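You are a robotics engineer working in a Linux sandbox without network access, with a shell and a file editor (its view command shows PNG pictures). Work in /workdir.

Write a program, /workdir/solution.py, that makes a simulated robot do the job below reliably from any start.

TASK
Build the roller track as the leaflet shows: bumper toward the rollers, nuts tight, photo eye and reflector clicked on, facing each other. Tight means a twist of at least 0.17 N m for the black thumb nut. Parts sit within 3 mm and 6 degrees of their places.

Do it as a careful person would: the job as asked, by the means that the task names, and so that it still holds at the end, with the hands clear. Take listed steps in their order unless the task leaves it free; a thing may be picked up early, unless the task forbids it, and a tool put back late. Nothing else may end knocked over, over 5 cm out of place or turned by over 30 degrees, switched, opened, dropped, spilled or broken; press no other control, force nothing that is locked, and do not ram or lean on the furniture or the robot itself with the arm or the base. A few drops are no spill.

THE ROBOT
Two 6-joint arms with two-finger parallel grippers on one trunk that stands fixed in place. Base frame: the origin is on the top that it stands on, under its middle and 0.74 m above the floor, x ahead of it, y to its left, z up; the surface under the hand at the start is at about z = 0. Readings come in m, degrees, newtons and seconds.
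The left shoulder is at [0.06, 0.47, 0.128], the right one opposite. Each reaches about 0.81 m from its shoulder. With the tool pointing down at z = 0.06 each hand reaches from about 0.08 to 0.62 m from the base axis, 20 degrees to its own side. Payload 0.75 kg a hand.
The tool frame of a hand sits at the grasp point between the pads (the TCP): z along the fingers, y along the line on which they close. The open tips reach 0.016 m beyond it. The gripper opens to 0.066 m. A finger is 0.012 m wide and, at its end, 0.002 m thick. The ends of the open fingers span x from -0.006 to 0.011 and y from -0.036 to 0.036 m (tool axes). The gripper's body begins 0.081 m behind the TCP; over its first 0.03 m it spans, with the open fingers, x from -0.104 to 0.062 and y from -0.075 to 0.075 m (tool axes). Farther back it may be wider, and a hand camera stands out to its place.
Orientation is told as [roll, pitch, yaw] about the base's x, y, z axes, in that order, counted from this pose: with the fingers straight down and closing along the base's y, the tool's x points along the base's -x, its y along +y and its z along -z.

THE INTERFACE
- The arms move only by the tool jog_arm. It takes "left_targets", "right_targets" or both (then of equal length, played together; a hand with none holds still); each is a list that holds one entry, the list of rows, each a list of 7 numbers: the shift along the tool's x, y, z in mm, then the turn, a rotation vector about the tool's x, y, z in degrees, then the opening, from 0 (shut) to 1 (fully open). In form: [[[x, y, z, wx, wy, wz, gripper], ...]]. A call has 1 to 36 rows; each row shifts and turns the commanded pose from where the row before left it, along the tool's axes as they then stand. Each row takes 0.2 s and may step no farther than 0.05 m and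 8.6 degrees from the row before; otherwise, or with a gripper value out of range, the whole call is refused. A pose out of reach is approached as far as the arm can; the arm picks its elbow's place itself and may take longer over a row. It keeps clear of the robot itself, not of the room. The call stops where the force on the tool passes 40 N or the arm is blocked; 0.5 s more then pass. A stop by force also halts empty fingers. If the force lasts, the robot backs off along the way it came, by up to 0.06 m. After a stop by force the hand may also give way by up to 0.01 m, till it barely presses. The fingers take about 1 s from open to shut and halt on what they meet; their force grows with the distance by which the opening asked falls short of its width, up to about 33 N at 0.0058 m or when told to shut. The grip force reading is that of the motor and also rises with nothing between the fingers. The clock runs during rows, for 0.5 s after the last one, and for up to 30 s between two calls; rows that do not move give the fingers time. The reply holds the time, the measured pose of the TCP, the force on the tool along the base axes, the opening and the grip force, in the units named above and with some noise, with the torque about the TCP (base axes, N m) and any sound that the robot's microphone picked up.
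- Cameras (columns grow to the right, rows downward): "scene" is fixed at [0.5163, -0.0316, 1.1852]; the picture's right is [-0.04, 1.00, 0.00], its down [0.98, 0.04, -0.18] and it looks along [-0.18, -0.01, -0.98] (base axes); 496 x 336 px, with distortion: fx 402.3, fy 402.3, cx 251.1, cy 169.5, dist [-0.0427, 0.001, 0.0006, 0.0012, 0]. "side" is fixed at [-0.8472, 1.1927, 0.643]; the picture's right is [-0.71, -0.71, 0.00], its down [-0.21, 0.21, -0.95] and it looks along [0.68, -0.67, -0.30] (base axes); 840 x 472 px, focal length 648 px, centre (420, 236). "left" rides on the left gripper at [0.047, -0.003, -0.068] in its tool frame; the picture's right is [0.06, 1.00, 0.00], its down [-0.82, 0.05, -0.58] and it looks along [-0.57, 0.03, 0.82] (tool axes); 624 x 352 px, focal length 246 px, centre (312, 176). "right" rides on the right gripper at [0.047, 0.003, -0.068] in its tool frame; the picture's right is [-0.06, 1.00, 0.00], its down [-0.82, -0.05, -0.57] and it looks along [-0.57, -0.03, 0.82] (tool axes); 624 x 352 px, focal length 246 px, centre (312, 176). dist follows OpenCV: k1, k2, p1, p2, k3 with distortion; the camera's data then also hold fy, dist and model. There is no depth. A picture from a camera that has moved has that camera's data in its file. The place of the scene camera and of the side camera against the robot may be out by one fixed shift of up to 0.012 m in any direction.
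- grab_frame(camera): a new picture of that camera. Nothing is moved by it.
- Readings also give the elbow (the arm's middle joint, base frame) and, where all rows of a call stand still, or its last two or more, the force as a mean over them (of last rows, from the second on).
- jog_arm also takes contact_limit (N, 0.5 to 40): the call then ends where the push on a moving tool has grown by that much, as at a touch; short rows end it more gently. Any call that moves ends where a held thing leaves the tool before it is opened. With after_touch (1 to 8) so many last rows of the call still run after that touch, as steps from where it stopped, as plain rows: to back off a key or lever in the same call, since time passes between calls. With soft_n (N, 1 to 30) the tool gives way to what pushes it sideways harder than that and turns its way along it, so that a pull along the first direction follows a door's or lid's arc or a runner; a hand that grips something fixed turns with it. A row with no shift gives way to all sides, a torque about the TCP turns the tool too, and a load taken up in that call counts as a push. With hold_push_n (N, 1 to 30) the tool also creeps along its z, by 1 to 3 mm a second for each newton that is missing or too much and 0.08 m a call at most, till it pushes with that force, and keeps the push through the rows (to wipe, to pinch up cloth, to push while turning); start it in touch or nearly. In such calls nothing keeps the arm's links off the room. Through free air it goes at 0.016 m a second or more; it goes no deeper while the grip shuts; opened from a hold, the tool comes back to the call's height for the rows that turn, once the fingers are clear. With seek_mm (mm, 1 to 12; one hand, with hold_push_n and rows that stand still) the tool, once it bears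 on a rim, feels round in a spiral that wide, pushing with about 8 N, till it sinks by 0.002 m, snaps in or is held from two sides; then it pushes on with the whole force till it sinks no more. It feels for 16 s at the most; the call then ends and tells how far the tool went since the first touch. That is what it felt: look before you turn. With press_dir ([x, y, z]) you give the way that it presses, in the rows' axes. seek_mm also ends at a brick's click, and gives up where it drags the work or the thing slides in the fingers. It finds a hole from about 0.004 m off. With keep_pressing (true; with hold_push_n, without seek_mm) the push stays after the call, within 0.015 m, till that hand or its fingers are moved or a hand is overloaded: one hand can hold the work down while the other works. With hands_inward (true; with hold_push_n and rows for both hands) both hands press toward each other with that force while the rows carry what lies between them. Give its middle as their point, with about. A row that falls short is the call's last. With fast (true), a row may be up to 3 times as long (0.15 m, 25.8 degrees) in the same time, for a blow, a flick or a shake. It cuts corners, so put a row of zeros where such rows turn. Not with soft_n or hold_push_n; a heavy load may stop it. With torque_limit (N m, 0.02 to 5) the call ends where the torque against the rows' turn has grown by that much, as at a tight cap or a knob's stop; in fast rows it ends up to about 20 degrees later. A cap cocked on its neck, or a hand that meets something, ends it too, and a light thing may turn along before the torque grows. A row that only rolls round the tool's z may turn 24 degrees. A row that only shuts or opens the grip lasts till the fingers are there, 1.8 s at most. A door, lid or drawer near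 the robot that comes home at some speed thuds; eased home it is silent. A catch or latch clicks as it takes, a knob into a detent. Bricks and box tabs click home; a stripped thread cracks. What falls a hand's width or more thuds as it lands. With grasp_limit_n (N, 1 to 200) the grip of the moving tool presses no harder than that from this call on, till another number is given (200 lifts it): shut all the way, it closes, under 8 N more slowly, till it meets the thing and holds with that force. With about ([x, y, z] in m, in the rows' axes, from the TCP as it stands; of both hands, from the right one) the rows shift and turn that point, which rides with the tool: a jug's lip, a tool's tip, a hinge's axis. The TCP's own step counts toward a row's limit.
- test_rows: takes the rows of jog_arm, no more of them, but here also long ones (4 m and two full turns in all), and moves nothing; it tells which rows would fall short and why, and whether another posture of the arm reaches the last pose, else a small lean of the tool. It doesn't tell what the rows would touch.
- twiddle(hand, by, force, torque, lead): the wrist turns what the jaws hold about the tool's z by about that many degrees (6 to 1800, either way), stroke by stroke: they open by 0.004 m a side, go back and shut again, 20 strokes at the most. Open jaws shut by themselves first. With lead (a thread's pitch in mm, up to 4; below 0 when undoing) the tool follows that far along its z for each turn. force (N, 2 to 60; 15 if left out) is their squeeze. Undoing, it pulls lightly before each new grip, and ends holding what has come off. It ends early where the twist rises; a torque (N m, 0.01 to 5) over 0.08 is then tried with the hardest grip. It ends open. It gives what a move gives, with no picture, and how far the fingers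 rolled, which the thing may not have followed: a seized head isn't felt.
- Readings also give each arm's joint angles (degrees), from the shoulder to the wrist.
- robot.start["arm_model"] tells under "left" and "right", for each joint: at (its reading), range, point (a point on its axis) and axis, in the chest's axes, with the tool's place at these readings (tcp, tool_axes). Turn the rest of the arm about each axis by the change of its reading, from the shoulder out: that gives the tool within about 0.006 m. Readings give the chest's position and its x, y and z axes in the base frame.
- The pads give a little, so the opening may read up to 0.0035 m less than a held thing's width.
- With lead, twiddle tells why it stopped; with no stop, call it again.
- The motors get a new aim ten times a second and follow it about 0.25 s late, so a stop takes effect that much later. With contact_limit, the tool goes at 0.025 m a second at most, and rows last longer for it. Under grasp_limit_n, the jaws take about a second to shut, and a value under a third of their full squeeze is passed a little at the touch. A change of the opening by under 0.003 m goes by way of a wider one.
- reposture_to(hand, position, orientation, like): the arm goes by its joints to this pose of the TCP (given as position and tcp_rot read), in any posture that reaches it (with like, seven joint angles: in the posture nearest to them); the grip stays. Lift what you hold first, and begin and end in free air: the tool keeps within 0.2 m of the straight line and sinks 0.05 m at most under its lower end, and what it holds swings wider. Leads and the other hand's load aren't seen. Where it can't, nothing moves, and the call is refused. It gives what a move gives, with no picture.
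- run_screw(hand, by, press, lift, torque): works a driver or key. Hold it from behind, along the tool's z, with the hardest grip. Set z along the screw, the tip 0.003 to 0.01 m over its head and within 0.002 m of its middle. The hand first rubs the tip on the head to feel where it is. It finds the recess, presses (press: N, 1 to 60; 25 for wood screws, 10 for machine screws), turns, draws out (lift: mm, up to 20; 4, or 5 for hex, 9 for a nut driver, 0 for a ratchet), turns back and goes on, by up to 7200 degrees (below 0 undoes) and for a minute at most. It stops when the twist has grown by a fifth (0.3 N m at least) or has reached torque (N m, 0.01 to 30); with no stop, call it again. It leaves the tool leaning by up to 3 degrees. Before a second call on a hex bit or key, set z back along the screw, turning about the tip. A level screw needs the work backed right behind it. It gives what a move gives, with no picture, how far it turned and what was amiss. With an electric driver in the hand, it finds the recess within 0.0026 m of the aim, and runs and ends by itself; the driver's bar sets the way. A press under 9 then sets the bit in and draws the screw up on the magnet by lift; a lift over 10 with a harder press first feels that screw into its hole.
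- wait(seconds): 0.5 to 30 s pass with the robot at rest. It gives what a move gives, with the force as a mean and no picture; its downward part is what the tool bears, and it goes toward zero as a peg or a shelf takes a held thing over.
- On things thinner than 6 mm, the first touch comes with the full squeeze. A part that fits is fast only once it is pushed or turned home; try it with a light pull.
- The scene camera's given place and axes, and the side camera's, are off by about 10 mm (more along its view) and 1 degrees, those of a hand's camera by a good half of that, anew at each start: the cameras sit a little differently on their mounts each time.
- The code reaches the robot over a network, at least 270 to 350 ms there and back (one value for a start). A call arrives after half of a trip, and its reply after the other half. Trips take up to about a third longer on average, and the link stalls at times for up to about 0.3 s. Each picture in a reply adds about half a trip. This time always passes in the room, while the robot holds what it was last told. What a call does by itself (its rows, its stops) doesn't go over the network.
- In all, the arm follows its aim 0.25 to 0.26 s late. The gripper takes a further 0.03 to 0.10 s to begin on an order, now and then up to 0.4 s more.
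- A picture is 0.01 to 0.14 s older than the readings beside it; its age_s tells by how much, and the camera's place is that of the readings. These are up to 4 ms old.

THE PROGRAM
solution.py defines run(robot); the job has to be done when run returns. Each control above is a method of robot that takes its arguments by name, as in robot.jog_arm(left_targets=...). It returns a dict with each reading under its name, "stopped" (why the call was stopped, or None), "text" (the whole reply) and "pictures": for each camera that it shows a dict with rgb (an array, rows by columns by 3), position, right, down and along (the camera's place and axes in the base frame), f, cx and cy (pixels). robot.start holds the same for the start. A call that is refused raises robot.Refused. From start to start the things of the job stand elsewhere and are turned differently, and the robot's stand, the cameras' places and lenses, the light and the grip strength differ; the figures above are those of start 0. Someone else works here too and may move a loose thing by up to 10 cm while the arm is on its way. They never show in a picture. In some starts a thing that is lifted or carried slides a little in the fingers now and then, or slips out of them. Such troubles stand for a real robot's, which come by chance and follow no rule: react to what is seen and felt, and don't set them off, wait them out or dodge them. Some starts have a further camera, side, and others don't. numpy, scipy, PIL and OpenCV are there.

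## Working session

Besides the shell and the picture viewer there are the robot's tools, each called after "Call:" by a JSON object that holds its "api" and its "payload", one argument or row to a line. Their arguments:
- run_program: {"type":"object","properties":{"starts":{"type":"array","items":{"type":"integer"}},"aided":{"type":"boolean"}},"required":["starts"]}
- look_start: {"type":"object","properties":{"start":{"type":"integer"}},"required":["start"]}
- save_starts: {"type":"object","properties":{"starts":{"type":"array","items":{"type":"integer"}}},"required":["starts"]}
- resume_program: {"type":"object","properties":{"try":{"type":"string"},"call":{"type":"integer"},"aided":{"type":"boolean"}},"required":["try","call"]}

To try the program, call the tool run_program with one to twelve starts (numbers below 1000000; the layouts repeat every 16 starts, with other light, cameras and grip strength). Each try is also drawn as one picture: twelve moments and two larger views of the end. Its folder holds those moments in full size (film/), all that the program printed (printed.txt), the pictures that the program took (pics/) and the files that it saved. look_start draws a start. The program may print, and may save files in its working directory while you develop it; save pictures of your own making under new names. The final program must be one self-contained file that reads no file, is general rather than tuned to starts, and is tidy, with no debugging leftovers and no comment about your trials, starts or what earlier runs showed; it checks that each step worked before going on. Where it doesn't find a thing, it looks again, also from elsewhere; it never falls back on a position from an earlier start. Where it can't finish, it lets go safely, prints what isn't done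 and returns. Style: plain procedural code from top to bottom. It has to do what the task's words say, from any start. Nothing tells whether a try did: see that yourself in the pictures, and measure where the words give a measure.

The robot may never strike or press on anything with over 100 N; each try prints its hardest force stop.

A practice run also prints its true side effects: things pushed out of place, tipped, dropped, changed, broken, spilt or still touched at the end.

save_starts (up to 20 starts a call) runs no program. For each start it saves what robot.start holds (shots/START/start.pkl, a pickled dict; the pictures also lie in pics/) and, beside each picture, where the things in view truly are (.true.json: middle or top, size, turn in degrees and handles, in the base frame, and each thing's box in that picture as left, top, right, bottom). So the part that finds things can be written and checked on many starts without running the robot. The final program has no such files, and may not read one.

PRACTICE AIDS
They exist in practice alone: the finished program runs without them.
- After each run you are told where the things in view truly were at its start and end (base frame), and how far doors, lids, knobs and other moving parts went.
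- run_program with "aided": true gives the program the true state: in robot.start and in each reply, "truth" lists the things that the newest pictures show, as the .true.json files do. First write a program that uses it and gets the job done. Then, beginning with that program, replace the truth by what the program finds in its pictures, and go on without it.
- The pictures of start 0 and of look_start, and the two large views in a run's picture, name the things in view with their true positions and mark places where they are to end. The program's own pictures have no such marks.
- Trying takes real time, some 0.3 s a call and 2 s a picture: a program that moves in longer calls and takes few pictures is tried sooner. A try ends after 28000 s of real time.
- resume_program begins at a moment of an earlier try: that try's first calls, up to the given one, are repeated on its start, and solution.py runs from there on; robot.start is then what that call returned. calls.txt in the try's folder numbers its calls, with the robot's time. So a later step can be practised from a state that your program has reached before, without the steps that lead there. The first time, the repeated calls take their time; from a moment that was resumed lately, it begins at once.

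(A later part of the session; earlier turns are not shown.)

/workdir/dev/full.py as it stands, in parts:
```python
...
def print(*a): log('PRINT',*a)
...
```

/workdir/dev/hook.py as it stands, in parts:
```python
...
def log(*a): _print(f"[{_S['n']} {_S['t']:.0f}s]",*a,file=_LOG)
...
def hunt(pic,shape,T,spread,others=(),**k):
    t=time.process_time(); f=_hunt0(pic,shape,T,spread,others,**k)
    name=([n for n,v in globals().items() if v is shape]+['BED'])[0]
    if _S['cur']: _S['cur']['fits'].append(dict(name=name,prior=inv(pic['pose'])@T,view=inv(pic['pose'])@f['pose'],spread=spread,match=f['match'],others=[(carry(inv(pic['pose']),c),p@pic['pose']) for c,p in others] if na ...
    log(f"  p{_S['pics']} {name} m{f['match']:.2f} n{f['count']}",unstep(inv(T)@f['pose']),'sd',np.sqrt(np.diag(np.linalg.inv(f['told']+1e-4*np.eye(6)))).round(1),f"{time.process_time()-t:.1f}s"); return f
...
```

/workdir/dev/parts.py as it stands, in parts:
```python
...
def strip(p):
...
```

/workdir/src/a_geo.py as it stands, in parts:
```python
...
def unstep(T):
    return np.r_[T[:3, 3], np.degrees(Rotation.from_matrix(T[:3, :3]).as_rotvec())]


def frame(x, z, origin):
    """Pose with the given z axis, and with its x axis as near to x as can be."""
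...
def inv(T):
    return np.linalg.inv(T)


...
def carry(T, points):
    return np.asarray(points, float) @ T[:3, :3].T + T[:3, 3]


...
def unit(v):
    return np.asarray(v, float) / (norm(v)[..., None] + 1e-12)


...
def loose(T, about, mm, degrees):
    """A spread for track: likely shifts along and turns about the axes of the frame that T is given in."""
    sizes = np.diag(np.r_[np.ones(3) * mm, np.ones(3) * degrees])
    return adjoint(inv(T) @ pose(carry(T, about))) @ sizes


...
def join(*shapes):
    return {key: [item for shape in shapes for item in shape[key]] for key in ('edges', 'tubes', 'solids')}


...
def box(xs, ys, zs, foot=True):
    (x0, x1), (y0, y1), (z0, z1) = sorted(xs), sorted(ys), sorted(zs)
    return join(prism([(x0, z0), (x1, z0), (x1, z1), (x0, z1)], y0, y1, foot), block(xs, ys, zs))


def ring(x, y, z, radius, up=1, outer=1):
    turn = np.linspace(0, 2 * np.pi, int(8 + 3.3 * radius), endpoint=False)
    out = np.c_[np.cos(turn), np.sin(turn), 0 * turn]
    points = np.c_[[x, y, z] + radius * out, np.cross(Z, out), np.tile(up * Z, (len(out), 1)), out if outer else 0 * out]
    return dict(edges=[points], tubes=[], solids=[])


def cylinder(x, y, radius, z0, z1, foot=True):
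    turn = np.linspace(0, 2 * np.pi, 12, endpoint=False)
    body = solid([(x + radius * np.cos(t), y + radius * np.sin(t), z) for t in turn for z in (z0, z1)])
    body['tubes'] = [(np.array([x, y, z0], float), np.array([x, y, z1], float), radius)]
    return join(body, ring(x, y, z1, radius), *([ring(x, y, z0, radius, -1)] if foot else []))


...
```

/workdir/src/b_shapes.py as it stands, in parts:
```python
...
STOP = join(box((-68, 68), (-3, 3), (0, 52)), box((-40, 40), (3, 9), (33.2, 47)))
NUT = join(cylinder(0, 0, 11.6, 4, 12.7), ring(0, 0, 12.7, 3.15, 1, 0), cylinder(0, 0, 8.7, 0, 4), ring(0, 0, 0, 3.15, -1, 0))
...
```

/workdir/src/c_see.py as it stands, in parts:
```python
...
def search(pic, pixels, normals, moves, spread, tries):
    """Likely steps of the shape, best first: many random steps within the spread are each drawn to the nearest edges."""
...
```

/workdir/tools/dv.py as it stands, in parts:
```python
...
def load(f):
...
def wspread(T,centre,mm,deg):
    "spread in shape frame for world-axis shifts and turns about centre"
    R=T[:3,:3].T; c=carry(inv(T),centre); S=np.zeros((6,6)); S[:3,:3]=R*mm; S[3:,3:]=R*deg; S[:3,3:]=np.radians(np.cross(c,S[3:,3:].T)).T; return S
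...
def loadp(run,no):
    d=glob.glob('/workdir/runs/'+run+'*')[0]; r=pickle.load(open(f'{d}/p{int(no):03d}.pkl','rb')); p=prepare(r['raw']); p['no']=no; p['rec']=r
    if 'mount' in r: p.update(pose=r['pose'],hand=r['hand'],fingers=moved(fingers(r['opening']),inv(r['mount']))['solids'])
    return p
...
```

View /workdir/v/a.png

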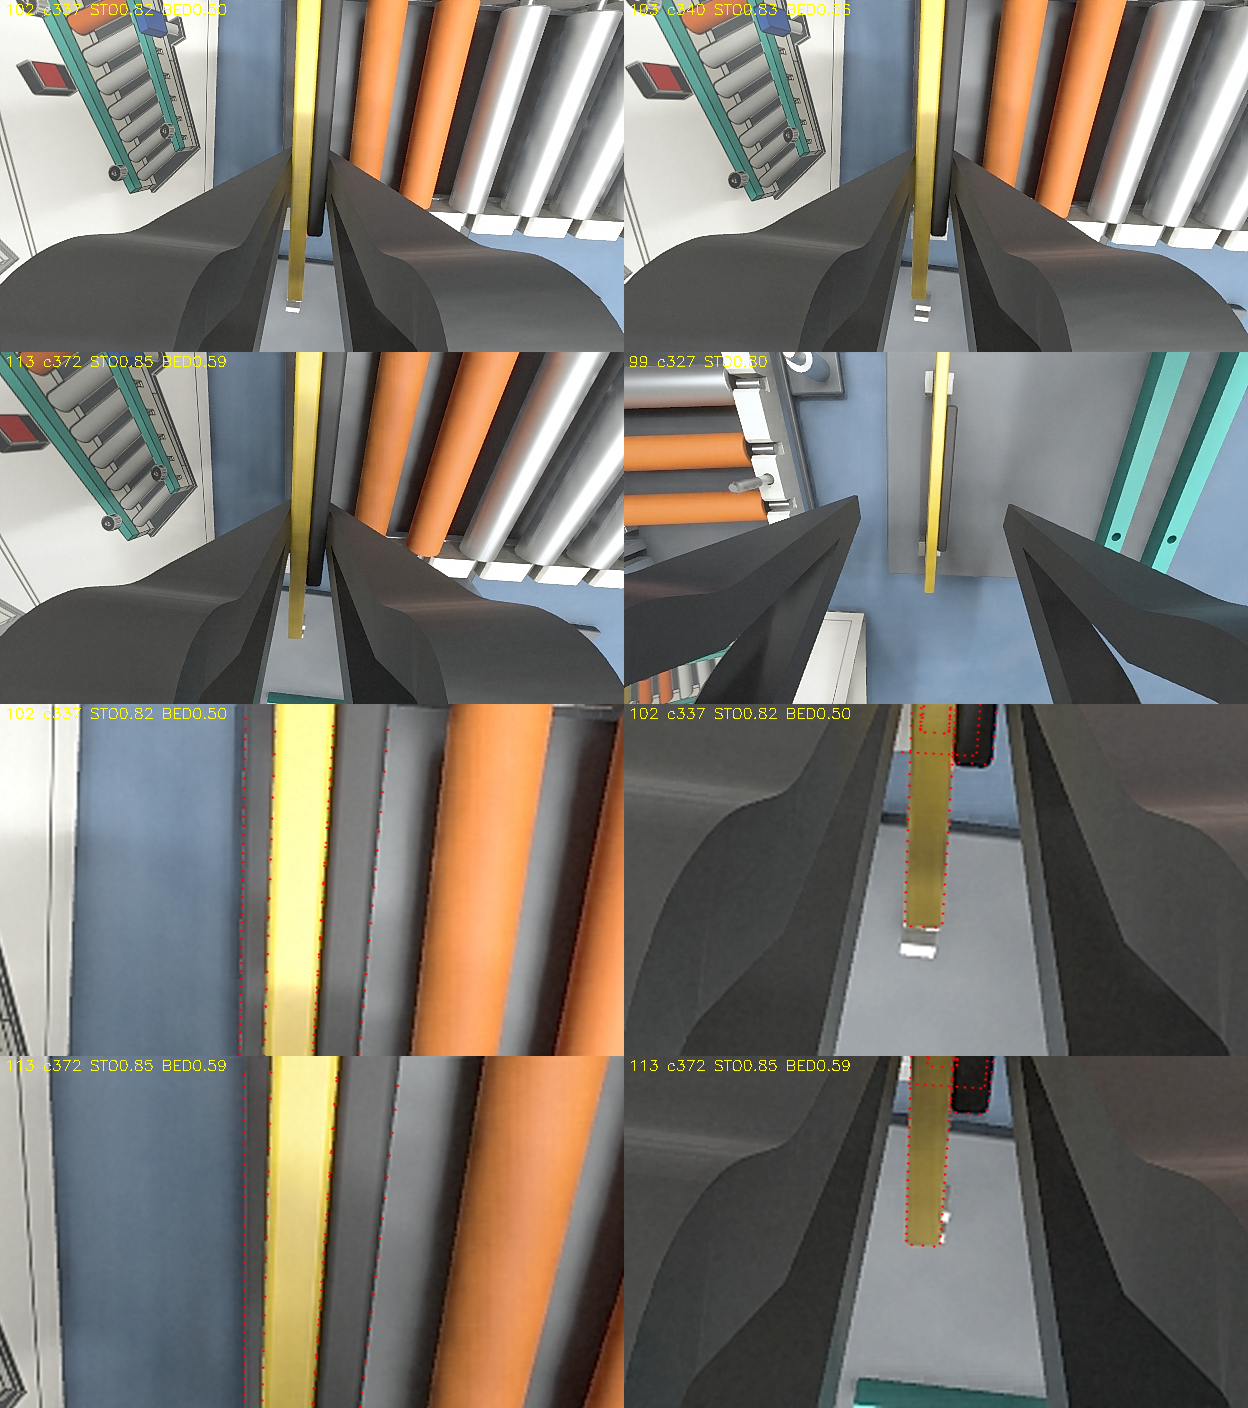

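```bash
cd /workdir && grep -hE "NUT" runs/021_start59/log.txt | cut -c1-120 | awk 'NR<=200' | grep -E "p1(3[0-9]|4[0-9]|5[0-9]|6[0-9]|7[0-9]|8[0-9]|9[0-9])|NUT (True|False)" | tail -48 | cut -c1-80
```

```text
[592 1277s]   p180 NUT m0.50 n74 [-0.62 -0.89 -1.34  2.69 -0.82  0.  ] sd [ 0.6 
[592 1277s]   p180 NUT m0.65 n71 [-0.01  0.83  0.51  7.8  -2.11 -0.01] sd [ 0.4 
[594 1281s]   p181 NUT m0.58 n75 [-0.05 -0.2  -0.07 -0.41  0.1   0.  ] sd [ 0.5 
[596 1283s]   p182 NUT m0.57 n75 [ 0.03  0.03  0.16 -0.16  0.07 -0.  ] sd [  0.5
[599 1286s]   p183 NUT m0.57 n75 [ 0.01 -0.05 -0.15 -0.04  0.01 -0.  ] sd [ 0.5 
[603 1291s]   p184 NUT m0.51 n87 [-0.33 -0.13 -0.56  0.41 -0.24  0.  ] sd [ 0.7 
[605 1308s]   p185 NUT m0.61 n86 [-0.84 -1.94 -1.13 -0.28  1.62 -0.02] sd [ 0.6 
[611 1316s]   p186 NUT m0.50 n73 [ 0.51  0.15 -0.7  -1.32  2.61  0.01] sd [ 0.6 
[611 1316s]   p186 NUT m0.62 n73 [-0.06 -0.19 -0.5  -2.92  5.03  0.03] sd [ 0.4 
[613 1320s]   p187 NUT m0.53 n73 [ 0.05  0.15 -0.49 -0.22  0.41 -0.01] sd [ 0.4 
[613 1320s]   p187 NUT m0.53 n72 [ 0.13  0.12 -0.69 -0.35  0.42 -0.  ] sd [ 0.4 
[615 1322s]   p188 NUT m0.48 n73 [-0.   -0.03  0.03 -0.06 -0.03  0.01] sd [ 0.6 
[621 1328s]   p189 NUT m0.53 n73 [ 0.11 -0.02 -0.3   0.06 -0.09  0.01] sd [ 0.5 
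[625 1333s]   p190 NUT m0.51 n84 [-0.39  0.73 -0.24  0.06 -0.01 -0.  ] sd [ 0.4 
[628 1344s]   p191 NUT m0.53 n64 [-1.99 -1.91 -0.1   0.06 -0.02 -0.  ] sd [  4.2
[634 1352s]   p192 NUT m0.50 n58 [-0.11 -0.86 -1.72 -0.13 -0.12  0.02] sd [  2. 
[634 1352s]   p192 NUT m0.54 n58 [-0.14 -0.91 -2.33 -0.48 -0.27  0.03] sd [  1.8
[636 1357s]   p193 NUT m0.58 n60 [-0.   -0.04  0.62 -0.13 -0.03  0.  ] sd [  1.5
[638 1359s]   p194 NUT m0.61 n60 [-0.09  0.27 -0.39 -0.05 -0.03 -0.  ] sd [  1.4
[645 1366s]   p195 NUT m0.55 n60 [-0.1   0.48 -0.2   0.07  0.02 -0.  ] sd [  1.6
[647 1374s]   p196 NUT m0.55 n60 [ 0.13 -0.53  0.11  0.03  0.01  0.  ] sd [  1.6
[649 1376s]   p197 NUT m0.55 n60 [-0.05  0.04  0.26 -0.05 -0.01  0.  ] sd [  1.5
[656 1383s]   p198 NUT m0.55 n60 [-0.06  0.48 -0.22  0.1   0.03 -0.01] sd [  1.6
[658 1391s]   p199 NUT m0.52 n60 [-0.02 -0.09  0.08  0.09  0.01  0.  ] sd [  1.6
[682 1437s] NUT True [-0.36 -0.53  5.18]
[689 1452s] NUT True [-0.52 -0.1   5.16]
[697 1466s] NUT True [-0.37 -0.01  4.77]
[704 1480s] NUT True [-0.45  0.04  3.74]
[712 1495s] NUT True [-0.4  -0.04  2.9 ]
[722 1511s] NUT True [-0.62 -0.01  2.  ]
[728 1525s] NUT True [-0.58  0.13  1.54]
[736 1539s] NUT True [-0.48  0.    0.53]
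[745 1557s] NUT True [-0.41 -1.13 -0.2 ]
[751 1568s] NUT True [ 0.13 -0.9  -0.45]
[760 1580s] NUT False [0. 0. 0.]
[765 1590s] NUT True [-0.43 -0.05  0.08]
[775 1604s] NUT False [-0.   -0.    0.08]
[780 1613s] NUT True [-0.4  -0.17  0.03]
[787 1626s] NUT True [ 0.2  -0.32 -0.66]
[792 1634s] NUT False [0. 0. 0.]
[797 1643s] NUT True [-0.49  0.03  0.1 ]
[804 1654s] NUT False [0.  0.  0.1]
[809 1663s] NUT True [-0.24 -0.12  0.28]
[816 1677s] NUT True [ 0.45 -0.56 -0.65]
[822 1685s] NUT False [ 0. -0.  0.]
[827 1695s] NUT False [ 0. -0.  0.]
[832 1701s] NUT False [0. 0. 0.]
[837 1707s] NUT False [0. 0. 0.]
```

```bash
cd /workdir && awk -F'[][ ]' '$2>=680' runs/021_start59/log.txt | grep -E "ROLLED|HARD|TWID|STROKES|  >" | cut -c1-230; grep -E "NUT m" runs/021_start59/log.txt | tail -24 | cut -c1-40 | tr '\n' ' '
```

```text
[680 1430s] STROKES right -150 150
[686 1447s] ROLLED 0.02 21.6 [-0.01 -0.48  2.66]
[694 1461s] ROLLED 0.01 23.099999999999998 [-0.45 -0.04  6.84]
[701 1476s] ROLLED 0.05 23.099999999999998 [ 0.09 -0.29  4.48]
[709 1490s] ROLLED 0.08 21.8 [ 0.41 -0.21  4.02]
[719 1506s] ROLLED 0.02 23.400000000000002 [-1.13 -0.32  2.97]
[725 1520s] ROLLED 0.02 21.6 [-1.98  0.24  2.21]
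[733 1534s] ROLLED 0.08 23.099999999999998 [-0.29 -0.34  0.53]
[743 1555s] HARD 0.37 False 21.3 [-0.3  0.   0.5] [-0.04  1.08  1.32]
[749 1567s]   > jog_arm {'torque_limit': 0.3} F [-3.2, -2.6, 0.4] M [0.15, -0.23, -0.27] open 0.0213 33.3 stopped in row 8 (right hand): the torque grew by the amount asked; the commanded pose is now the measured one
[749 1567s] HARD -0.27 True 21.3 [-3.2 -2.6  0.4] [ 0.33 -0.31 -0.  ]
[758 1578s]   > jog_arm {'torque_limit': 0.3} F [5.6, 7.3, 5.1] M [-0.29, 0.17, -0.22] open 0.0229 32.9 stopped in row 3 (right hand): the torque grew by the amount asked; the commanded pose is now the measured one
[758 1578s] HARD -0.22 True 22.9 [5.6 7.3 5.1] [-1.17 -0.72  0.29]
[763 1585s] STROKES right -150 150
[773 1602s]   > jog_arm {'torque_limit': 0.3} F [-3.7, -2.7, -0.1] M [0.15, -0.23, -0.25] open 0.0229 32.4 stopped in row 3 (right hand): the torque grew by the amount asked; the commanded pose is now the measured one
[773 1602s] HARD -0.25 True 22.9 [-3.7 -2.7 -0.1] [ 0.14 -0.5   1.05]
[778 1609s] STROKES right -150 150
[785 1624s]   > jog_arm {'torque_limit': 0.3} F [-3.1, -3.4, -0.4] M [0.15, -0.22, -0.21] open 0.0213 32.8 stopped in row 9 (right hand): the torque grew by the amount asked; the commanded pose is now the measured one
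[785 1624s] HARD -0.21 True 21.3 [-3.1 -3.4 -0.4] [-0.77  0.13  2.04]
[790 1632s]   > jog_arm {'torque_limit': 0.3} F [-2.8, -3.3, -0.4] M [0.21, -0.02, -0.15] open 0.0224 32.5 stopped in row 3 (right hand): the torque grew by the amount asked; the commanded pose is now the measured one
[790 1632s] HARD -0.15 True 22.4 [-2.8 -3.3 -0.4] [ 0.73  0.   -0.79]
[795 1639s] STROKES right -150 150
[802 1652s]   > jog_arm {'torque_limit': 0.3} F [-4.1, -3.7, -0.5] M [0.11, -0.23, -0.14] open 0.0226 32.3 stopped in row 3 (right hand): the torque grew by the amount asked; the commanded pose is now the measured one
[802 1652s] HARD -0.14 True 22.599999999999998 [-4.1 -3.7 -0.5] [ 0.56 -0.13 -0.56]
[807 1659s] STROKES right -150 150
[814 1675s]   > jog_arm {'torque_limit': 0.3} F [-3.2, -3.8, -0.1] M [0.12, -0.16, -0.19] open 0.0213 33.2 stopped in row 9 (right hand): the torque grew by the amount asked; the commanded pose is now the measured one
[814 1675s] HARD -0.19 True 21.3 [-3.2 -3.8 -0.1] [ 0.09 -0.33  0.73]
[820 1684s]   > jog_arm {'torque_limit': 0.3} F [-3.2, -4.4, 0.2] M [0.21, -0.01, -0.17] open 0.0224 33.3 stopped in row 3 (right hand): the torque grew by the amount asked; the commanded pose is now the measured one
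[820 1684s] HARD -0.17 True 22.4 [-3.2 -4.4  0.2] [-0.57 -0.72  0.22]
[825 1690s] STROKES right -150 150
[830 1699s] STROKES right -150 150
[835 1705s] STROKES right -150 150
[682 1437s]   p207 NUT m0.50 n87 [-0.28  [689 1452s]   p208 NUT m0.46 n91 [-0.52  [697 1466s]   p209 NUT m0.44 n91 [-0.37  [704 1480s]   p210 NUT m0.45 n90 [-0.45  [712 1495s]   p211 NUT m0.44 n90 [-0.4   [722 1511s]   p212 NUT m0.41 n89 [-0.62  [728 1525s]   p213 NUT m0.38 n87 [-0.58  [736 1539s]   p214 NUT m0.39 n82 [-0.48  [745 1557s]   p215 NUT m0.42 n85 [-0.41  [751 1568s]   p216 NUT m0.36 n83 [ 0.13  [760 1580s]   p217 NUT m0.34 n84 [ 0.41  [765 1590s]   p218 NUT m0.40 n82 [-0.43  [775 1604s]   p219 NUT m0.34 n81 [-0.01  [780 1613s]   p220 NUT m0.40 n81 [-0.4   [787 1626s]   p221 NUT m0.41 n84 [ 0.2   [792 1634s]   p222 NUT m0.31 n79 [-0.83  [797 1643s]   p223 NUT m0.39 n82 [-0.49  [804 1654s]   p224 NUT m0.29 n81 [-0.18  [809 1663s]   p225 NUT m0.40 n82 [-0.24  [816 1677s]   p226 NUT m0.39 n85 [ 0.45  [822 1685s]   p227 NUT m0.26 n82 [-0.4   [827 1695s]   p228 NUT m0.36 n85 [-0.32  [832 1701s]   p229 NUT m0.36 n81 [-0.54  [837 1707s]   p230 NUT m0.32 n83 [-0.37  
```

```bash
cd /workdir && python -c "
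import json,glob
for f in sorted(glob.glob('shots/0/pics/*.true.json'))[:4]:
    t=json.load(open(f)); t=t['things'] if isinstance(t,dict) else t
    print(f,len(t)); print([ (x['name'],x.get('yaw')) for x in t])
print([x for x in t if 'nut' in x['name']])
"; grep -E "^\[.*(M |hard|soft)" runs/015_start0/log.txt | cut -c1-150 | tail -5; ls runs | head -40 | tr '\n' ' '
```

```text
shots/0/pics/000_left.true.json 16
[('roller track bed', 9.0), ('white bearing strip', 178.0), ('teal guide rail', 0.0), ('white bearing strip', 0.0), ('teal guide rail', 0.0), ('steel roller', -110.0), ('steel roller', 85.0), ('steel roller', 151.0), ('steel roller', 0.0), ('steel roller', -57.0), ('steel roller', -173.0), ('orange brake roller', 172.0), ('orange brake roller', 178.0), ('yellow end stop', -90.0), ('black thumb nut', 162.0), ('black thumb nut', -150.0)]
shots/0/pics/000_right.true.json 16
[('roller track bed', 9.0), ('white bearing strip', 178.0), ('teal guide rail', 0.0), ('white bearing strip', 0.0), ('teal guide rail', 0.0), ('steel roller', -110.0), ('steel roller', 85.0), ('steel roller', 151.0), ('steel roller', 0.0), ('steel roller', -57.0), ('steel roller', -173.0), ('orange brake roller', 172.0), ('orange brake roller', 178.0), ('yellow end stop', -90.0), ('black thumb nut', 162.0), ('black thumb nut', -150.0)]
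shots/0/pics/000_scene.true.json 16
[('roller track bed', 9.0), ('white bearing strip', 178.0), ('teal guide rail', 0.0), ('white bearing strip', 0.0), ('teal guide rail', 0.0), ('steel roller', -110.0), ('steel roller', 85.0), ('steel roller', 151.0), ('steel roller', 0.0), ('steel roller', -57.0), ('steel roller', -173.0), ('orange brake roller', 172.0), ('orange brake roller', 178.0), ('yellow end stop', -90.0), ('black thumb nut', 162.0), ('black thumb nut', -150.0)]
shots/0/pics/000_side.true.json 16
[('roller track bed', 9.0), ('white bearing strip', 178.0), ('teal guide rail', 0.0), ('white bearing strip', 0.0), ('teal guide rail', 0.0), ('steel roller', -110.0), ('steel roller', 85.0), ('steel roller', 151.0), ('steel roller', 0.0), ('steel roller', -57.0), ('steel roller', -173.0), ('orange brake roller', 172.0), ('orange brake roller', 178.0), ('yellow end stop', -90.0), ('black thumb nut', 162.0), ('black thumb nut', -150.0)]
[{'name': 'black thumb nut', 'centre': [0.207, -0.469, 0.007], 'size': [0.024, 0.024, 0.013], 'yaw': 162.0, 'tilt': 0, 'foot_top_z': [0.0, 0.013], 'box': [554, 242, 562, 248]}, {'name': 'black thumb nut', 'centre': [0.321, -0.222, 0.015], 'size': [0.024, 0.024, 0.013], 'yaw': -150.0, 'tilt': 0, 'foot_top_z': [0.008, 0.021], 'box': [475, 249, 483, 255]}]
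[224 462s]   > jog_arm {} F [-2.4, -4.8, -1.8] M [-0.24, 0.13, -0.04] open 0.0359 0.0 
[225 463s]   > jog_arm {} F [-2.1, -2.7, -0.5] M [-0.28, 0.06, 0.01] open 0.0359 0.1 
[226 465s]   > jog_arm {'grasp_limit_n': 12} F [-2.8, -3.1, -0.4] M [0.33, -0.14, -0.06] open 0.0218 10.2 
[227 468s]   > jog_arm {'torque_limit': 0.12} F [-2.5, -1.7, 1.5] M [0.15, -0.08, 0.02] open 0.0086 1.3 stopped in row 7 (right hand): the torque grew
[228 470s]   > jog_arm {} F [0.8, 2.3, 0.6] M [-0.31, 0.12, 0.03] open 0.0355 0.2 
002_start0 003_start0 004_start13 004_start15 004_start3 004_start4 005_start13 005_start4 006_start0 007_start0 008_start0 009_start0 010_start0 011_start0 011_start4 012_start0 013_start0 013_start4 014_start0 015_start0 016_start0 017_start16 017_start17 017_start18 017_start19 017_start20 017_start21 017_start22 017_start23 017_start24 017_start25 017_start26 017_start27 018_start28 018_start29 018_start31 018_start32 018_start36 018_start37 018_start39 
```

```bash
cd /workdir && cat > dev/nutfit.py <<'E'
exec(open('/workdir/tools/dv.py').read())
def nut(rs,side,low):
    body=cylinder(0,0,side,4,13); body['edges']=[]
    return join(body,*(ring(0,0,13,r) for r in rs),ring(0,0,4,low,-1),ring(0,0,13,3.2,1,0),cylinder(0,0,8.7,0,4),ring(0,0,0,3.2,-1,0))
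M=dict(old=NUT,r11=nut([11],11.8,11.5),r113=nut([11.3],11.8,11.5),two=nut([11,11.8],11.8,11.5),two2=nut([10.9,12],11.9,11.6))
for run in ('021_start54','021_start59','021_start66'):
    d='/workdir/runs/'+run; k=0
    for f in sorted(glob.glob(d+'/p[0-9]*.pkl')):
        r=pickle.load(open(f,'rb'))
        fs=[x for x in r['fits'] if x['name']=='NUT']
        if not fs or fs[-1]['match']<.3 : continue
        k+=1
        if run!='021_start54' and k%3: continue
        p=loadp(run,r['no']); T=p['pose']@fs[-1]['view']; c=carry(T,(0,0,13)); los=unit(c-p['pose'][:3,3]); out=[]
        for name,S in M.items():
            sp=wspread(T,c,np.ones(3)*.7,np.ones(3)*2); sp[:3,:3]=T[:3,:3].T@np.c_[frame(X,los,0*Z)[:3,:3]*[.7,.7,6]]
            fit=hunt(p,S,T,sp); out.append(f"{name} {fit['match']:.2f} {carry(fit['pose'],(0,0,13))[2]-c[2]:+5.1f}")
        print(run[-2:],r['no'],f"open {r['opening']:.0f} z{T[2,3]:5.1f} toolz {carry(r['mount']@fs[-1]['view'],(0,0,13))[2]:5.1f}",' | '.join(out))
E
python dev/nutfit.py
```

```text
54 127 open 56 z  5.1 toolz  62.9 old 0.65  -3.4 | r11 0.61  +3.4 | r113 0.64  +0.1 | two 0.48  -2.8 | two2 0.56  +2.1
54 128 open 22 z 49.2 toolz  13.0 old 0.37  -0.1 | r11 0.35  +3.8 | r113 0.37  +2.0 | two 0.25  +3.7 | two2 0.25  +0.3
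54 130 open 21 z 70.1 toolz  14.7 old 0.34  +0.0 | r11 0.26  +4.3 | r113 0.30  +1.5 | two 0.21  +2.8 | two2 0.25  -0.2
54 131 open 21 z 58.0 toolz  13.3 old 0.35  -0.2 | r11 0.31  +3.8 | r113 0.32  +1.9 | two 0.24  +0.1 | two2 0.23  -0.7
59 181 open 21 z 97.8 toolz   5.4 old 0.57  -0.2 | r11 0.55  +2.6 | r113 0.56  +0.8 | two 0.35  -1.4 | two2 0.36  +2.9
59 184 open 39 z 54.3 toolz  50.9 old 0.55  -2.3 | r11 0.61  +2.9 | r113 0.57  +1.0 | two 0.42  +2.0 | two2 0.37  -2.6
59 187 open 21 z 93.5 toolz   7.1 old 0.53  -0.0 | r11 0.53  +2.8 | r113 0.56  +1.3 | two 0.40  +2.7 | two2 0.35  +3.1
59 190 open 39 z 54.9 toolz  57.1 old 0.55  -3.0 | r11 0.62  +1.4 | r113 0.60  -0.8 | two 0.46  -1.3 | two2 0.44  -2.0
59 193 open 23 z 98.5 toolz   7.5 old 0.59  +0.2 | r11 0.56  +3.8 | r113 0.57  +1.6 | two 0.46  +1.7 | two2 0.47  +1.2
59 196 open 23 z 63.5 toolz   8.0 old 0.52  +0.0 | r11 0.63  +3.8 | r113 0.64  +1.8 | two 0.41  +1.8 | two2 0.37  -0.5
59 199 open 23 z 62.6 toolz   8.1 old 0.52  +0.0 | r11 0.62  +4.0 | r113 0.59  +1.8 | two 0.38  +1.3 | two2 0.39  -0.1
59 202 open 22 z 56.7 toolz   8.3 old 0.57  -0.0 | r11 0.63  +0.9 | r113 0.62  +0.1 | two 0.47  +0.3 | two2 0.38  +0.0
59 205 open 22 z 58.1 toolz   8.4 old 0.48  +0.0 | r11 0.46  +0.9 | r113 0.48  +0.4 | two 0.38  +0.6 | two2 0.35  +1.1
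59 208 open 36 z 55.1 toolz   5.3 old 0.46  +0.0 | r11 0.52  +0.3 | r113 0.53  -0.5 | two 0.39  -0.8 | two2 0.38  -1.8
59 211 open 36 z 53.0 toolz   8.2 old 0.45  -0.2 | r11 0.51  +1.1 | r113 0.50  -0.4 | two 0.38  -1.2 | two2 0.38  -2.1
59 214 open 36 z 50.6 toolz   5.8 old 0.35  -0.5 | r11 0.48  +0.8 | r113 0.46  +0.1 | two 0.36  +0.2 | two2 0.35  -2.2
59 217 open 36 z 49.9 toolz   6.8 old 0.32  -0.1 | r11 0.37  +1.1 | r113 0.33  -0.3 | two 0.29  -0.9 | two2 0.26  -1.7
59 220 open 40 z 50.0 toolz  38.1 old 0.43  -0.7 | r11 0.53  +1.2 | r113 0.51  +0.1 | two 0.40  +0.1 | two2 0.39  -2.0
59 223 open 40 z 50.1 toolz  37.6 old 0.37  -0.6 | r11 0.50  +1.1 | r113 0.48  -0.3 | two 0.37  +0.5 | two2 0.38  -1.9
59 228 open 40 z 50.2 toolz  37.4 old 0.41  -0.8 | r11 0.52  +1.3 | r113 0.51  +0.3 | two 0.39  +1.1 | two2 0.37  -0.7
66 113 open 56 z -1.0 toolz  60.9 old 0.73  -0.2 | r11 0.74  +3.2 | r113 0.76  +1.6 | two 0.61  +0.2 | two2 0.57  -1.0
66 116 open 22 z 72.6 toolz   4.8 old 0.44  -1.1 | r11 0.53  +0.4 | r113 0.49  -0.9 | two 0.46  +0.2 | two2 0.36  -0.1
66 119 open 56 z  6.8 toolz  60.4 old 0.73  +0.3 | r11 0.71  +2.4 | r113 0.73  +1.2 | two 0.60  +1.4 | two2 0.54  -1.3
66 122 open 23 z 59.9 toolz   9.6 old 0.43  -0.5 | r11 0.40  +1.3 | r113 0.42  +0.5 | two 0.34  -0.6 | two2 0.31  -1.1
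66 125 open 23 z 59.6 toolz   9.4 old 0.33  -1.8 | r11 0.29  +1.5 | r113 0.33  +0.6 | two 0.29  -1.3 | two2 0.28  +0.8
66 137 open 56 z  9.1 toolz  98.6 old 0.73  -0.5 | r11 0.78  +1.5 | r113 0.78  +0.5 | two 0.60  +0.5 | two2 0.51  +0.8
66 140 open 56 z 10.2 toolz  68.1 old 0.58  -0.4 | r11 0.54  -2.0 | r113 0.58  -2.3 | two 0.57  -2.4 | two2 0.57  -1.5
```

```bash
cd /workdir && python -c "
import json,glob,collections
for s in range(16):
    t=json.load(open(f'shots/{s}/pics/000_scene.true.json')); t=t['things'] if isinstance(t,dict) else t
    print(s,' '.join(f\"{x['name'].split()[-1][:3]}:{x['foot_top_z'][0]*1000:.0f}/{x['tilt']}\" for x in t[1:]), 'bed',t[0]['centre'][:2],t[0]['yaw'])
"
for s in 54 58 59 66; do grep -E "STOP m" runs/021_start$s/log.txt | head -4 | cut -c1-110; done
```

```text
0 str:8/0 rai:8/0 str:8/0 rai:8/0 rol:6/11 rol:0/0 rol:0/0 rol:7/5 rol:-2/101 rol:0/0 rol:0/0 rol:-3/99 sto:8/0 nut:0/0 nut:8/0 bed [0.335, -0.007] 9.0
1 str:0/0 rai:8/0 str:8/0 rai:8/0 rol:0/0 rol:7/4 rol:0/0 rol:7/4 rol:0/0 rol:0/0 rol:7/4 rol:7/4 sto:8/0 nut:0/0 nut:8/0 bed [0.306, 0.015] 17.0
2 str:8/0 rai:0/0 str:8/0 rai:8/0 rol:0/0 rol:0/0 rol:7/4 rol:0/0 rol:7/4 rol:7/4 rol:0/0 rol:7/4 sto:8/0 nut:0/0 nut:8/0 bed [0.28, 0.054] 180.0
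3 str:8/0 rai:8/0 str:0/0 rai:8/0 rol:7/4 rol:7/4 rol:0/0 rol:-3/13 rol:7/4 rol:0/0 rol:7/4 rol:0/0 sto:8/0 nut:0/0 nut:0/0 bed [0.311, -0.02] -91.0
4 str:8/0 rai:8/0 str:0/0 rai:0/0 rol:0/0 rol:0/0 rol:0/0 rol:7/4 rol:7/4 rol:7/4 rol:7/4 rol:7/4 sto:8/0 nut:-2/16 nut:8/0 bed [0.265, -0.066] -90.0
5 str:8/0 rai:0/4 str:8/0 rai:0/0 rol:0/0 rol:7/4 rol:0/0 rol:-3/62 rol:7/4 rol:0/0 rol:0/0 rol:7/4 sto:8/0 nut:8/0 nut:-5/90 bed [0.312, -0.023] -88.0
6 str:8/0 rai:8/0 str:8/0 rai:8/0 rol:0/0 rol:7/4 rol:0/0 rol:0/0 rol:7/4 rol:7/4 rol:7/4 rol:7/4 sto:8/0 nut:0/0 nut:8/0 bed [0.338, 0.04] 5.0
7 str:8/0 rai:0/5 str:8/0 rai:8/0 rol:-6/130 rol:0/0 rol:8/2 rol:7/4 rol:0/0 rol:7/4 rol:0/0 rol:7/4 sto:8/0 nut:0/0 nut:8/0 bed [0.256, 0.045] -87.0
8 str:8/0 rai:0/0 str:8/0 rai:8/0 rol:0/0 rol:0/0 rol:7/4 rol:7/4 rol:0/0 rol:0/0 rol:0/0 rol:7/4 sto:8/0 nut:8/0 nut:0/0 bed [0.297, -0.017] -88.0
9 str:8/0 rai:8/0 str:0/0 rai:8/0 rol:0/0 rol:-3/14 rol:0/0 rol:7/4 rol:7/4 rol:7/4 rol:7/4 rol:6/11 sto:8/0 nut:8/0 nut:0/0 bed [0.303, -0.006] -91.0
10 str:8/0 rai:0/0 str:8/0 rai:0/0 rol:7/4 rol:0/0 rol:0/0 rol:7/4 rol:7/4 rol:7/4 rol:7/4 rol:7/4 sto:8/0 nut:0/0 nut:0/0 bed [0.312, -0.061] -92.0
11 str:8/0 rai:8/0 str:8/0 rai:0/0 rol:7/8 rol:0/0 rol:7/3 rol:7/3 rol:-2/169 rol:-3/13 rol:7/3 rol:7/3 sto:8/0 nut:0/0 nut:0/0 bed [0.317, -0.03] -90.0
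12 str:8/0 rai:8/0 str:8/0 rai:8/0 rol:-3/103 rol:0/0 rol:7/4 rol:7/4 rol:0/0 rol:0/0 rol:7/4 rol:7/4 sto:8/0 nut:8/0 nut:0/0 bed [0.23, -0.063] 4.0
13 str:8/0 rai:0/0 str:8/0 rai:8/0 rol:0/0 rol:0/0 rol:7/4 rol:7/4 rol:7/4 rol:0/0 rol:0/0 rol:7/4 sto:8/0 nut:8/0 nut:8/0 bed [0.314, -0.009] -90.0
14 str:8/0 rai:0/3 str:8/0 rai:8/0 rol:7/4 rol:0/0 rol:0/0 rol:0/0 rol:7/4 rol:0/0 rol:7/4 rol:0/0 sto:8/0 nut:8/0 nut:0/0 bed [0.315, 0.034] -90.0
15 str:0/90 rai:8/0 str:8/0 rai:8/0 rol:-3/12 rol:0/0 rol:7/4 rol:7/4 rol:7/4 rol:7/4 rol:7/4 rol:0/0 sto:8/0 nut:0/0 nut:8/0 bed [0.268, -0.013] -101.0
[90 218s]   p36 STOP m0.63 n255 [ 0.71  0.22 -2.09  0.36 -0.27  0.22] sd [0.3 0.2 0.6 0.2 0.3 0.2] 0.0s
[327 684s]   p99 STOP m0.80 n217 [-2.2   2.07  1.68  2.62  0.54 -0.32] sd [1.5 1.3 1.8 1.4 2.3 0.1] 0.0s
[333 691s]   p100 STOP m0.78 n176 [ 0.18  0.77 -0.72  0.6   0.46  0.05] sd [1.1 0.9 0.9 1.  1.3 0.1] 0.0s
[335 697s]   p101 STOP m0.84 n173 [ 0.52  0.45 -0.37  0.58  0.02  0.01] sd [1.  0.8 0.8 0.9 1.2 0.1] 0.0s
[355 782s]   p114 STOP m0.82 n188 [ 0.76 -1.24  2.13 -0.49  0.01 -0.09] sd [2.2 1.4 2.1 1.7 2.9 0.2] 0.0s
[360 790s]   p115 STOP m0.77 n139 [-0.13 -0.15 -1.25 -0.38 -0.89  0.14] sd [1.  0.9 1.  1.1 1.6 0.1] 0.0s
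[364 809s]   p116 STOP m0.65 n139 [-0.1  -0.45 -0.23 -0.29 -0.38 -0.21] sd [1.2 1.  1.3 1.1 2.3 0.1] 0.0s
[364 809s]   p116 STOP m0.69 n139 [ 0.7  -0.48 -0.31 -0.32 -3.29 -0.09] sd [1.1 1.  1.3 1.1 1.4 0.1] 0.1s
[111 247s]   p41 STOP m0.57 n242 [ 0.53 -0.57 -1.69  0.34  0.66 -0.09] sd [1.1 0.3 0.9 0.3 0.7 0.3] 0.0s
[508 1107s]   p156 STOP m0.83 n195 [-0.75  0.51  2.51  1.7  -0.2  -0.05] sd [2.1 1.3 2.1 1.5 2.9 0.1] 0.0s
[513 1114s]   p157 STOP m0.80 n151 [ 0.71  0.09 -1.54 -0.35 -0.84  0.1 ] sd [1.  0.9 1.  1.  1.4 0.1] 0.0s
[517 1133s]   p158 STOP m0.71 n152 [ 0.18 -0.18 -0.34 -0.07 -0.82  0.19] sd [1.2 1.  1.3 1.1 1.5 0.1] 0.0s
[87 220s]   p35 STOP m0.57 n217 [ 0.91 -0.99 -0.13  0.12  0.19  0.01] sd [2.7 0.5 1.8 0.4 1.  0.3] 0.0s
[290 641s]   p93 STOP m0.72 n265 [-0.78  0.4   0.43 -0.16 -0.18 -0.11] sd [1.5 0.2 1.7 0.2 1.3 0.1] 0.0s
[295 648s]   p94 STOP m0.71 n189 [ 1.06  0.6   0.01  0.7  -0.92  0.17] sd [0.5 0.1 0.5 0.1 0.5 0.1] 0.0s
[297 654s]   p95 STOP m0.69 n161 [-1.42  1.03  1.69  1.27  1.58 -0.02] sd [0.6 1.1 0.7 1.1 0.6 0.1] 0.0s
```

```bash
cd /workdir && cat > dev/stopfit.py <<'E'
exec(open('/workdir/tools/dv.py').read())
def stop(h=3,b=9,L=68,B=40,zt=47): return join(box((-L,L),(-h,h),(0,52)),box((-B,B),(h,b),(33.2,zt)))
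M=dict(old=STOP,a=stop(2.9,8.9),b=stop(2.8,8.8),c=stop(3,8.7),d=stop(2.9,8.7,zt=46))
for run in ('021_start54','021_start58','021_start59','021_start66'):
    d='/workdir/runs/'+run; k=0
    for f in sorted(glob.glob(d+'/p[0-9]*.pkl')):
        r=pickle.load(open(f,'rb'))
        fs=[x for x in r['fits'] if x['name']=='STOP']
        if not fs or fs[-1]['match']<.5 : continue
        k+=1
        if k>5: break
        p=loadp(run,r['no']); T=p['pose']@fs[0]['prior']; c=carry(T,(0,0,45)); out=[]
        for name,S in M.items():
            fit=hunt(p,S,T,loose(T,(0,0,45),np.array([5,3,6]),np.array([.7,.7,1]))); e=unstep(inv(T)@fit['pose']); out.append(f"{name} {fit['match']:.2f} x{e[0]:+4.1f} z{e[2]:+4.1f}")
        print(run[-2:],r['no'],f"open {r['opening']:.0f} z{T[2,3]:5.1f} tilt {T[2,:2]*57.3}",' | '.join(out))
E
python dev/stopfit.py
```

```text
54 36 open 56 z  9.6 tilt [ 0.29 -0.51] old 0.63 x+0.7 z-2.1 | a 0.66 x+0.5 z-1.7 | b 0.67 x+0.3 z-1.3 | c 0.61 x+0.6 z-1.7 | d 0.65 x+0.4 z-1.5
54 99 open 56 z  7.5 tilt [ 0.56 -0.15] old 0.74 x-1.7 z+3.7 | a 0.72 x-1.2 z+6.5 | b 0.72 x-1.0 z+8.2 | c 0.74 x-0.9 z-0.5 | d 0.75 x-1.1 z-0.1
54 100 open 11 z 59.8 tilt [-0.28  2.73] old 0.80 x+0.5 z-1.1 | a 0.83 x-1.1 z+0.4 | b 0.82 x-2.6 z+1.8 | c 0.84 x+3.8 z-4.1 | d 0.75 x-2.1 z+1.4
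54 101 open 11 z 81.2 tilt [-0.13  0.01] old 0.85 x+0.8 z-0.5 | a 0.84 x-0.8 z+0.9 | b 0.82 x-2.1 z+2.2 | c 0.82 x+2.0 z-1.6 | d 0.81 x-1.8 z+1.9
54 102 open 11 z 50.4 tilt [ 0.11 -0.03] old 0.81 x+0.9 z-0.0 | a 0.82 x+0.0 z+1.3 | b 0.77 x-2.5 z+2.2 | c 0.74 x+2.4 z-2.2 | d 0.77 x-2.9 z+2.7
58 114 open 56 z  7.9 tilt [0.28 0.28] old 0.82 x+0.8 z+2.2 | a 0.83 x+1.0 z+4.0 | b 0.80 x+1.7 z+6.5 | c 0.75 x+0.8 z+2.2 | d 0.76 x+1.4 z+4.9
58 115 open 11 z 64.8 tilt [ 0.21 -0.17] old 0.77 x-0.7 z-2.2 | a 0.80 x+0.1 z-0.3 | b 0.78 x+0.4 z+0.5 | c 0.70 x-2.7 z-6.4 | d 0.71 x+0.7 z+0.9
58 116 open 11 z119.6 tilt [-0.56  0.47] old 0.64 x-0.7 z-1.2 | a 0.69 x+0.6 z+1.4 | b 0.67 x+0.8 z+2.1 | c 0.68 x-2.0 z-4.0 | d 0.66 x+0.6 z+1.5
58 117 open 56 z117.4 tilt [ 2.61 -0.03] old 0.65 x-0.4 z-12.8 | a 0.65 x-0.1 z-10.6 | b 0.64 x+1.3 z+0.6 | c 0.70 x-0.1 z-10.3 | d 0.68 x-0.0 z-9.5
58 118 open 11 z104.0 tilt [ 1.99 -2.77] old 0.54 x+2.7 z+1.1 | a 0.56 x+4.2 z-1.2 | b 0.55 x+1.5 z+3.4 | c 0.56 x+2.0 z+2.6 | d 0.54 x+1.4 z+3.3
59 41 open 56 z  9.7 tilt [ 0.41 -0.24] old 0.56 x+1.0 z-1.9 | a 0.57 x+0.8 z-1.6 | b 0.57 x+0.7 z-1.6 | c 0.56 x+0.5 z-1.2 | d 0.57 x+0.5 z-1.2
59 156 open 56 z  8.0 tilt [-0.26  0.1 ] old 0.82 x-0.6 z+4.2 | a 0.83 x-0.1 z+7.1 | b 0.78 x+0.1 z+8.8 | c 0.76 x-1.0 z+3.7 | d 0.79 x+0.2 z+9.0
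59 157 open 11 z 66.7 tilt [-0.07  1.76] old 0.81 x+0.2 z-2.3 | a 0.82 x+1.0 z-0.5 | b 0.78 x+1.4 z+0.5 | c 0.71 x+0.9 z-0.7 | d 0.75 x+1.8 z+1.3
59 158 open 11 z119.7 tilt [-0.65  0.  ] old 0.70 x-0.5 z-1.3 | a 0.70 x+0.0 z-0.1 | b 0.70 x+1.2 z+2.5 | c 0.67 x-1.0 z-3.5 | d 0.68 x-0.6 z-1.5
59 159 open 56 z119.7 tilt [ 0.29 -0.05] old 0.61 x-0.8 z-5.0 | a 0.60 x-1.6 z+0.9 | b 0.62 x-1.6 z+2.3 | c 0.62 x-0.8 z-5.7 | d 0.59 x-0.9 z-4.5
66 35 open 56 z  7.7 tilt [ 0.14 -0.05] old 0.54 x+1.4 z-0.3 | a 0.54 x+1.0 z+0.3 | b 0.57 x+0.4 z+0.9 | c 0.57 x+0.8 z+0.7 | d 0.56 x-0.0 z+1.1
66 93 open 56 z  7.6 tilt [-0.04  0.06] old 0.71 x-0.9 z+0.7 | a 0.69 x-1.5 z+3.0 | b 0.66 x-2.1 z+5.8 | c 0.69 x-0.7 z+0.2 | d 0.69 x-1.4 z+1.0
66 94 open 11 z 61.0 tilt [0.02 0.08] old 0.69 x+0.6 z+0.7 | a 0.71 x-4.3 z+3.9 | b 0.73 x-5.9 z+4.9 | c 0.70 x+0.5 z+0.7 | d 0.71 x-0.1 z+1.6
66 95 open 11 z 78.2 tilt [-0.49  1.1 ] old 0.67 x-2.8 z+1.9 | a 0.69 x-2.5 z+4.3 | b 0.67 x-3.5 z+5.4 | c 0.63 x-2.4 z+1.2 | d 0.62 x-3.7 z+2.3
66 96 open 11 z 48.9 tilt [ 0.05 -0.07] old 0.66 x-0.4 z+0.3 | a 0.66 x-1.0 z+1.3 | b 0.64 x-1.2 z+2.9 | c 0.59 x+0.3 z-0.1 | d 0.59 x-0.8 z+0.8
```

```bash
cd /workdir && python - <<'E'
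import re,glob,numpy as np
np.set_printoptions(precision=2,suppress=True,linewidth=170)
rows=[]
for f in sorted(glob.glob('runs/021*/log.txt')):
    cur=None; d={}
    for l in open(f):
        if '=====' in l: cur=l.split('=====')[1].split('cpu')[0].strip()
        m=re.search(r'\] (hover \w+|down|wiggled|seated -?\d+|result) \[([^\]]*)\]',l)
        if m and 'roller' in cur:
            k=m.group(1).split()[0]; v=np.array(m.group(2).split(),float); d[k]=v
            if k=='result' and 'seated' in d:
                rows.append((f[14:16],cur[8:13],d['hover'][1],d['down'][1],d['seated'][1],v[1],d['down'][[2,5]].max(),'wiggled' in d,d['seated'][[2,5]].mean(),v[[2,5]].mean())); d={}
for r in rows: print(r[0],r[1],'y hover %.1f down %.1f seated %.1f result %.1f | down z %.1f wig %d seated z %.1f result z %.1f'%r[2:])
E
```

```text
54 orang y hover -0.7 down -0.7 seated 0.5 result 0.3 | down z 6.6 wig 0 seated z 1.0 result z 0.2
54 orang y hover 0.2 down 0.2 seated -1.0 result -0.8 | down z 9.8 wig 1 seated z 3.0 result z -0.0
54 steel y hover -1.1 down -1.0 seated 0.3 result 0.3 | down z 5.1 wig 0 seated z 0.9 result z 0.8
54 steel y hover 0.1 down -1.1 seated 0.6 result 0.7 | down z 1.3 wig 0 seated z 0.6 result z 0.9
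54 steel y hover -0.4 down 0.3 seated 0.3 result 0.4 | down z 5.2 wig 0 seated z 0.6 result z 1.4
54 steel y hover -0.0 down 0.3 seated 0.5 result -3.9 | down z 8.0 wig 0 seated z 1.1 result z 0.3
54 steel y hover -0.5 down -0.8 seated 0.7 result 0.6 | down z 4.2 wig 0 seated z 0.6 result z 0.3
54 steel y hover -0.1 down 0.2 seated -0.2 result -0.0 | down z 6.7 wig 0 seated z 1.3 result z 0.2
54 steel y hover 0.7 down 0.6 seated 0.8 result 0.3 | down z 8.3 wig 1 seated z 2.7 result z 0.8
58 steel y hover -1.2 down -1.9 seated -0.4 result -0.5 | down z 7.3 wig 0 seated z 0.5 result z 0.6
58 steel y hover 0.4 down 0.3 seated 0.5 result 1.3 | down z 4.1 wig 0 seated z 1.3 result z 0.4
58 steel y hover -0.8 down -0.7 seated -0.7 result 1.7 | down z 9.7 wig 1 seated z 1.3 result z 0.6
58 steel y hover 1.1 down -0.4 seated -0.5 result 0.8 | down z 2.4 wig 0 seated z 0.3 result z 0.4
58 steel y hover 0.8 down 0.5 seated 0.4 result 0.6 | down z 2.4 wig 0 seated z -0.0 result z 0.7
58 steel y hover 0.9 down 1.4 seated 1.6 result -0.1 | down z 5.5 wig 0 seated z 0.5 result z 0.3
58 orang y hover 0.2 down -0.6 seated 0.3 result 0.6 | down z 6.7 wig 0 seated z -0.5 result z -0.4
58 orang y hover -0.0 down -0.1 seated -0.2 result 0.1 | down z 7.1 wig 0 seated z -0.5 result z -0.4
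59 steel y hover 0.1 down -0.5 seated 0.2 result -0.3 | down z 3.0 wig 0 seated z 0.5 result z 1.0
59 steel y hover -0.0 down 1.8 seated 2.0 result 2.1 | down z 4.7 wig 0 seated z 1.0 result z 2.5
59 steel y hover -0.4 down 1.1 seated 1.0 result 0.6 | down z 9.5 wig 1 seated z 1.1 result z 1.4
59 steel y hover -0.3 down 0.4 seated -0.1 result 0.0 | down z 3.3 wig 0 seated z 1.0 result z 0.3
59 steel y hover -0.6 down 0.6 seated 0.8 result 0.6 | down z 6.1 wig 1 seated z 0.7 result z 1.3
59 steel y hover -0.3 down -1.6 seated -0.4 result -0.0 | down z 1.7 wig 0 seated z 0.4 result z 0.3
59 steel y hover 0.7 down -0.8 seated -0.0 result -0.2 | down z 5.2 wig 0 seated z 0.5 result z 1.7
59 steel y hover -0.1 down 0.8 seated 1.1 result 0.5 | down z 5.1 wig 0 seated z 1.0 result z 0.8
59 orang y hover 0.4 down -0.4 seated 0.4 result 0.4 | down z 5.6 wig 0 seated z 1.0 result z -1.2
59 orang y hover 0.5 down -0.2 seated 1.0 result 0.4 | down z 3.8 wig 0 seated z 1.3 result z 1.7
59 orang y hover 0.4 down -0.8 seated -0.4 result -0.7 | down z 2.9 wig 0 seated z -1.2 result z -1.4
59 orang y hover 0.1 down -0.4 seated 0.5 result 0.1 | down z 5.5 wig 0 seated z 0.2 result z 1.0
62 steel y hover -0.2 down -0.6 seated -0.0 result 0.1 | down z 4.7 wig 0 seated z 0.2 result z 0.4
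66 steel y hover -0.2 down -0.1 seated -1.7 result 1.9 | down z 9.5 wig 1 seated z 2.8 result z 0.6
66 steel y hover 0.4 down -1.1 seated -0.8 result -0.2 | down z 11.2 wig 1 seated z 6.9 result z 1.0
66 steel y hover -0.1 down 1.2 seated -0.6 result 0.6 | down z 4.6 wig 0 seated z 0.6 result z 1.4
66 steel y hover -0.1 down 0.3 seated -0.6 result -2.0 | down z 4.7 wig 0 seated z 1.4 result z 0.3
66 steel y hover -0.4 down -0.8 seated -0.6 result -0.2 | down z 9.8 wig 1 seated z 1.8 result z -0.0
66 steel y hover -0.3 down -0.7 seated -1.0 result -2.3 | down z 9.5 wig 1 seated z 1.5 result z 0.2
66 orang y hover 0.2 down 0.1 seated -0.9 result -0.5 | down z 8.0 wig 0 seated z 4.0 result z -0.3
66 orang y hover 0.2 down 0.1 seated -0.8 result -0.4 | down z 5.7 wig 0 seated z 0.8 result z 0.5
```

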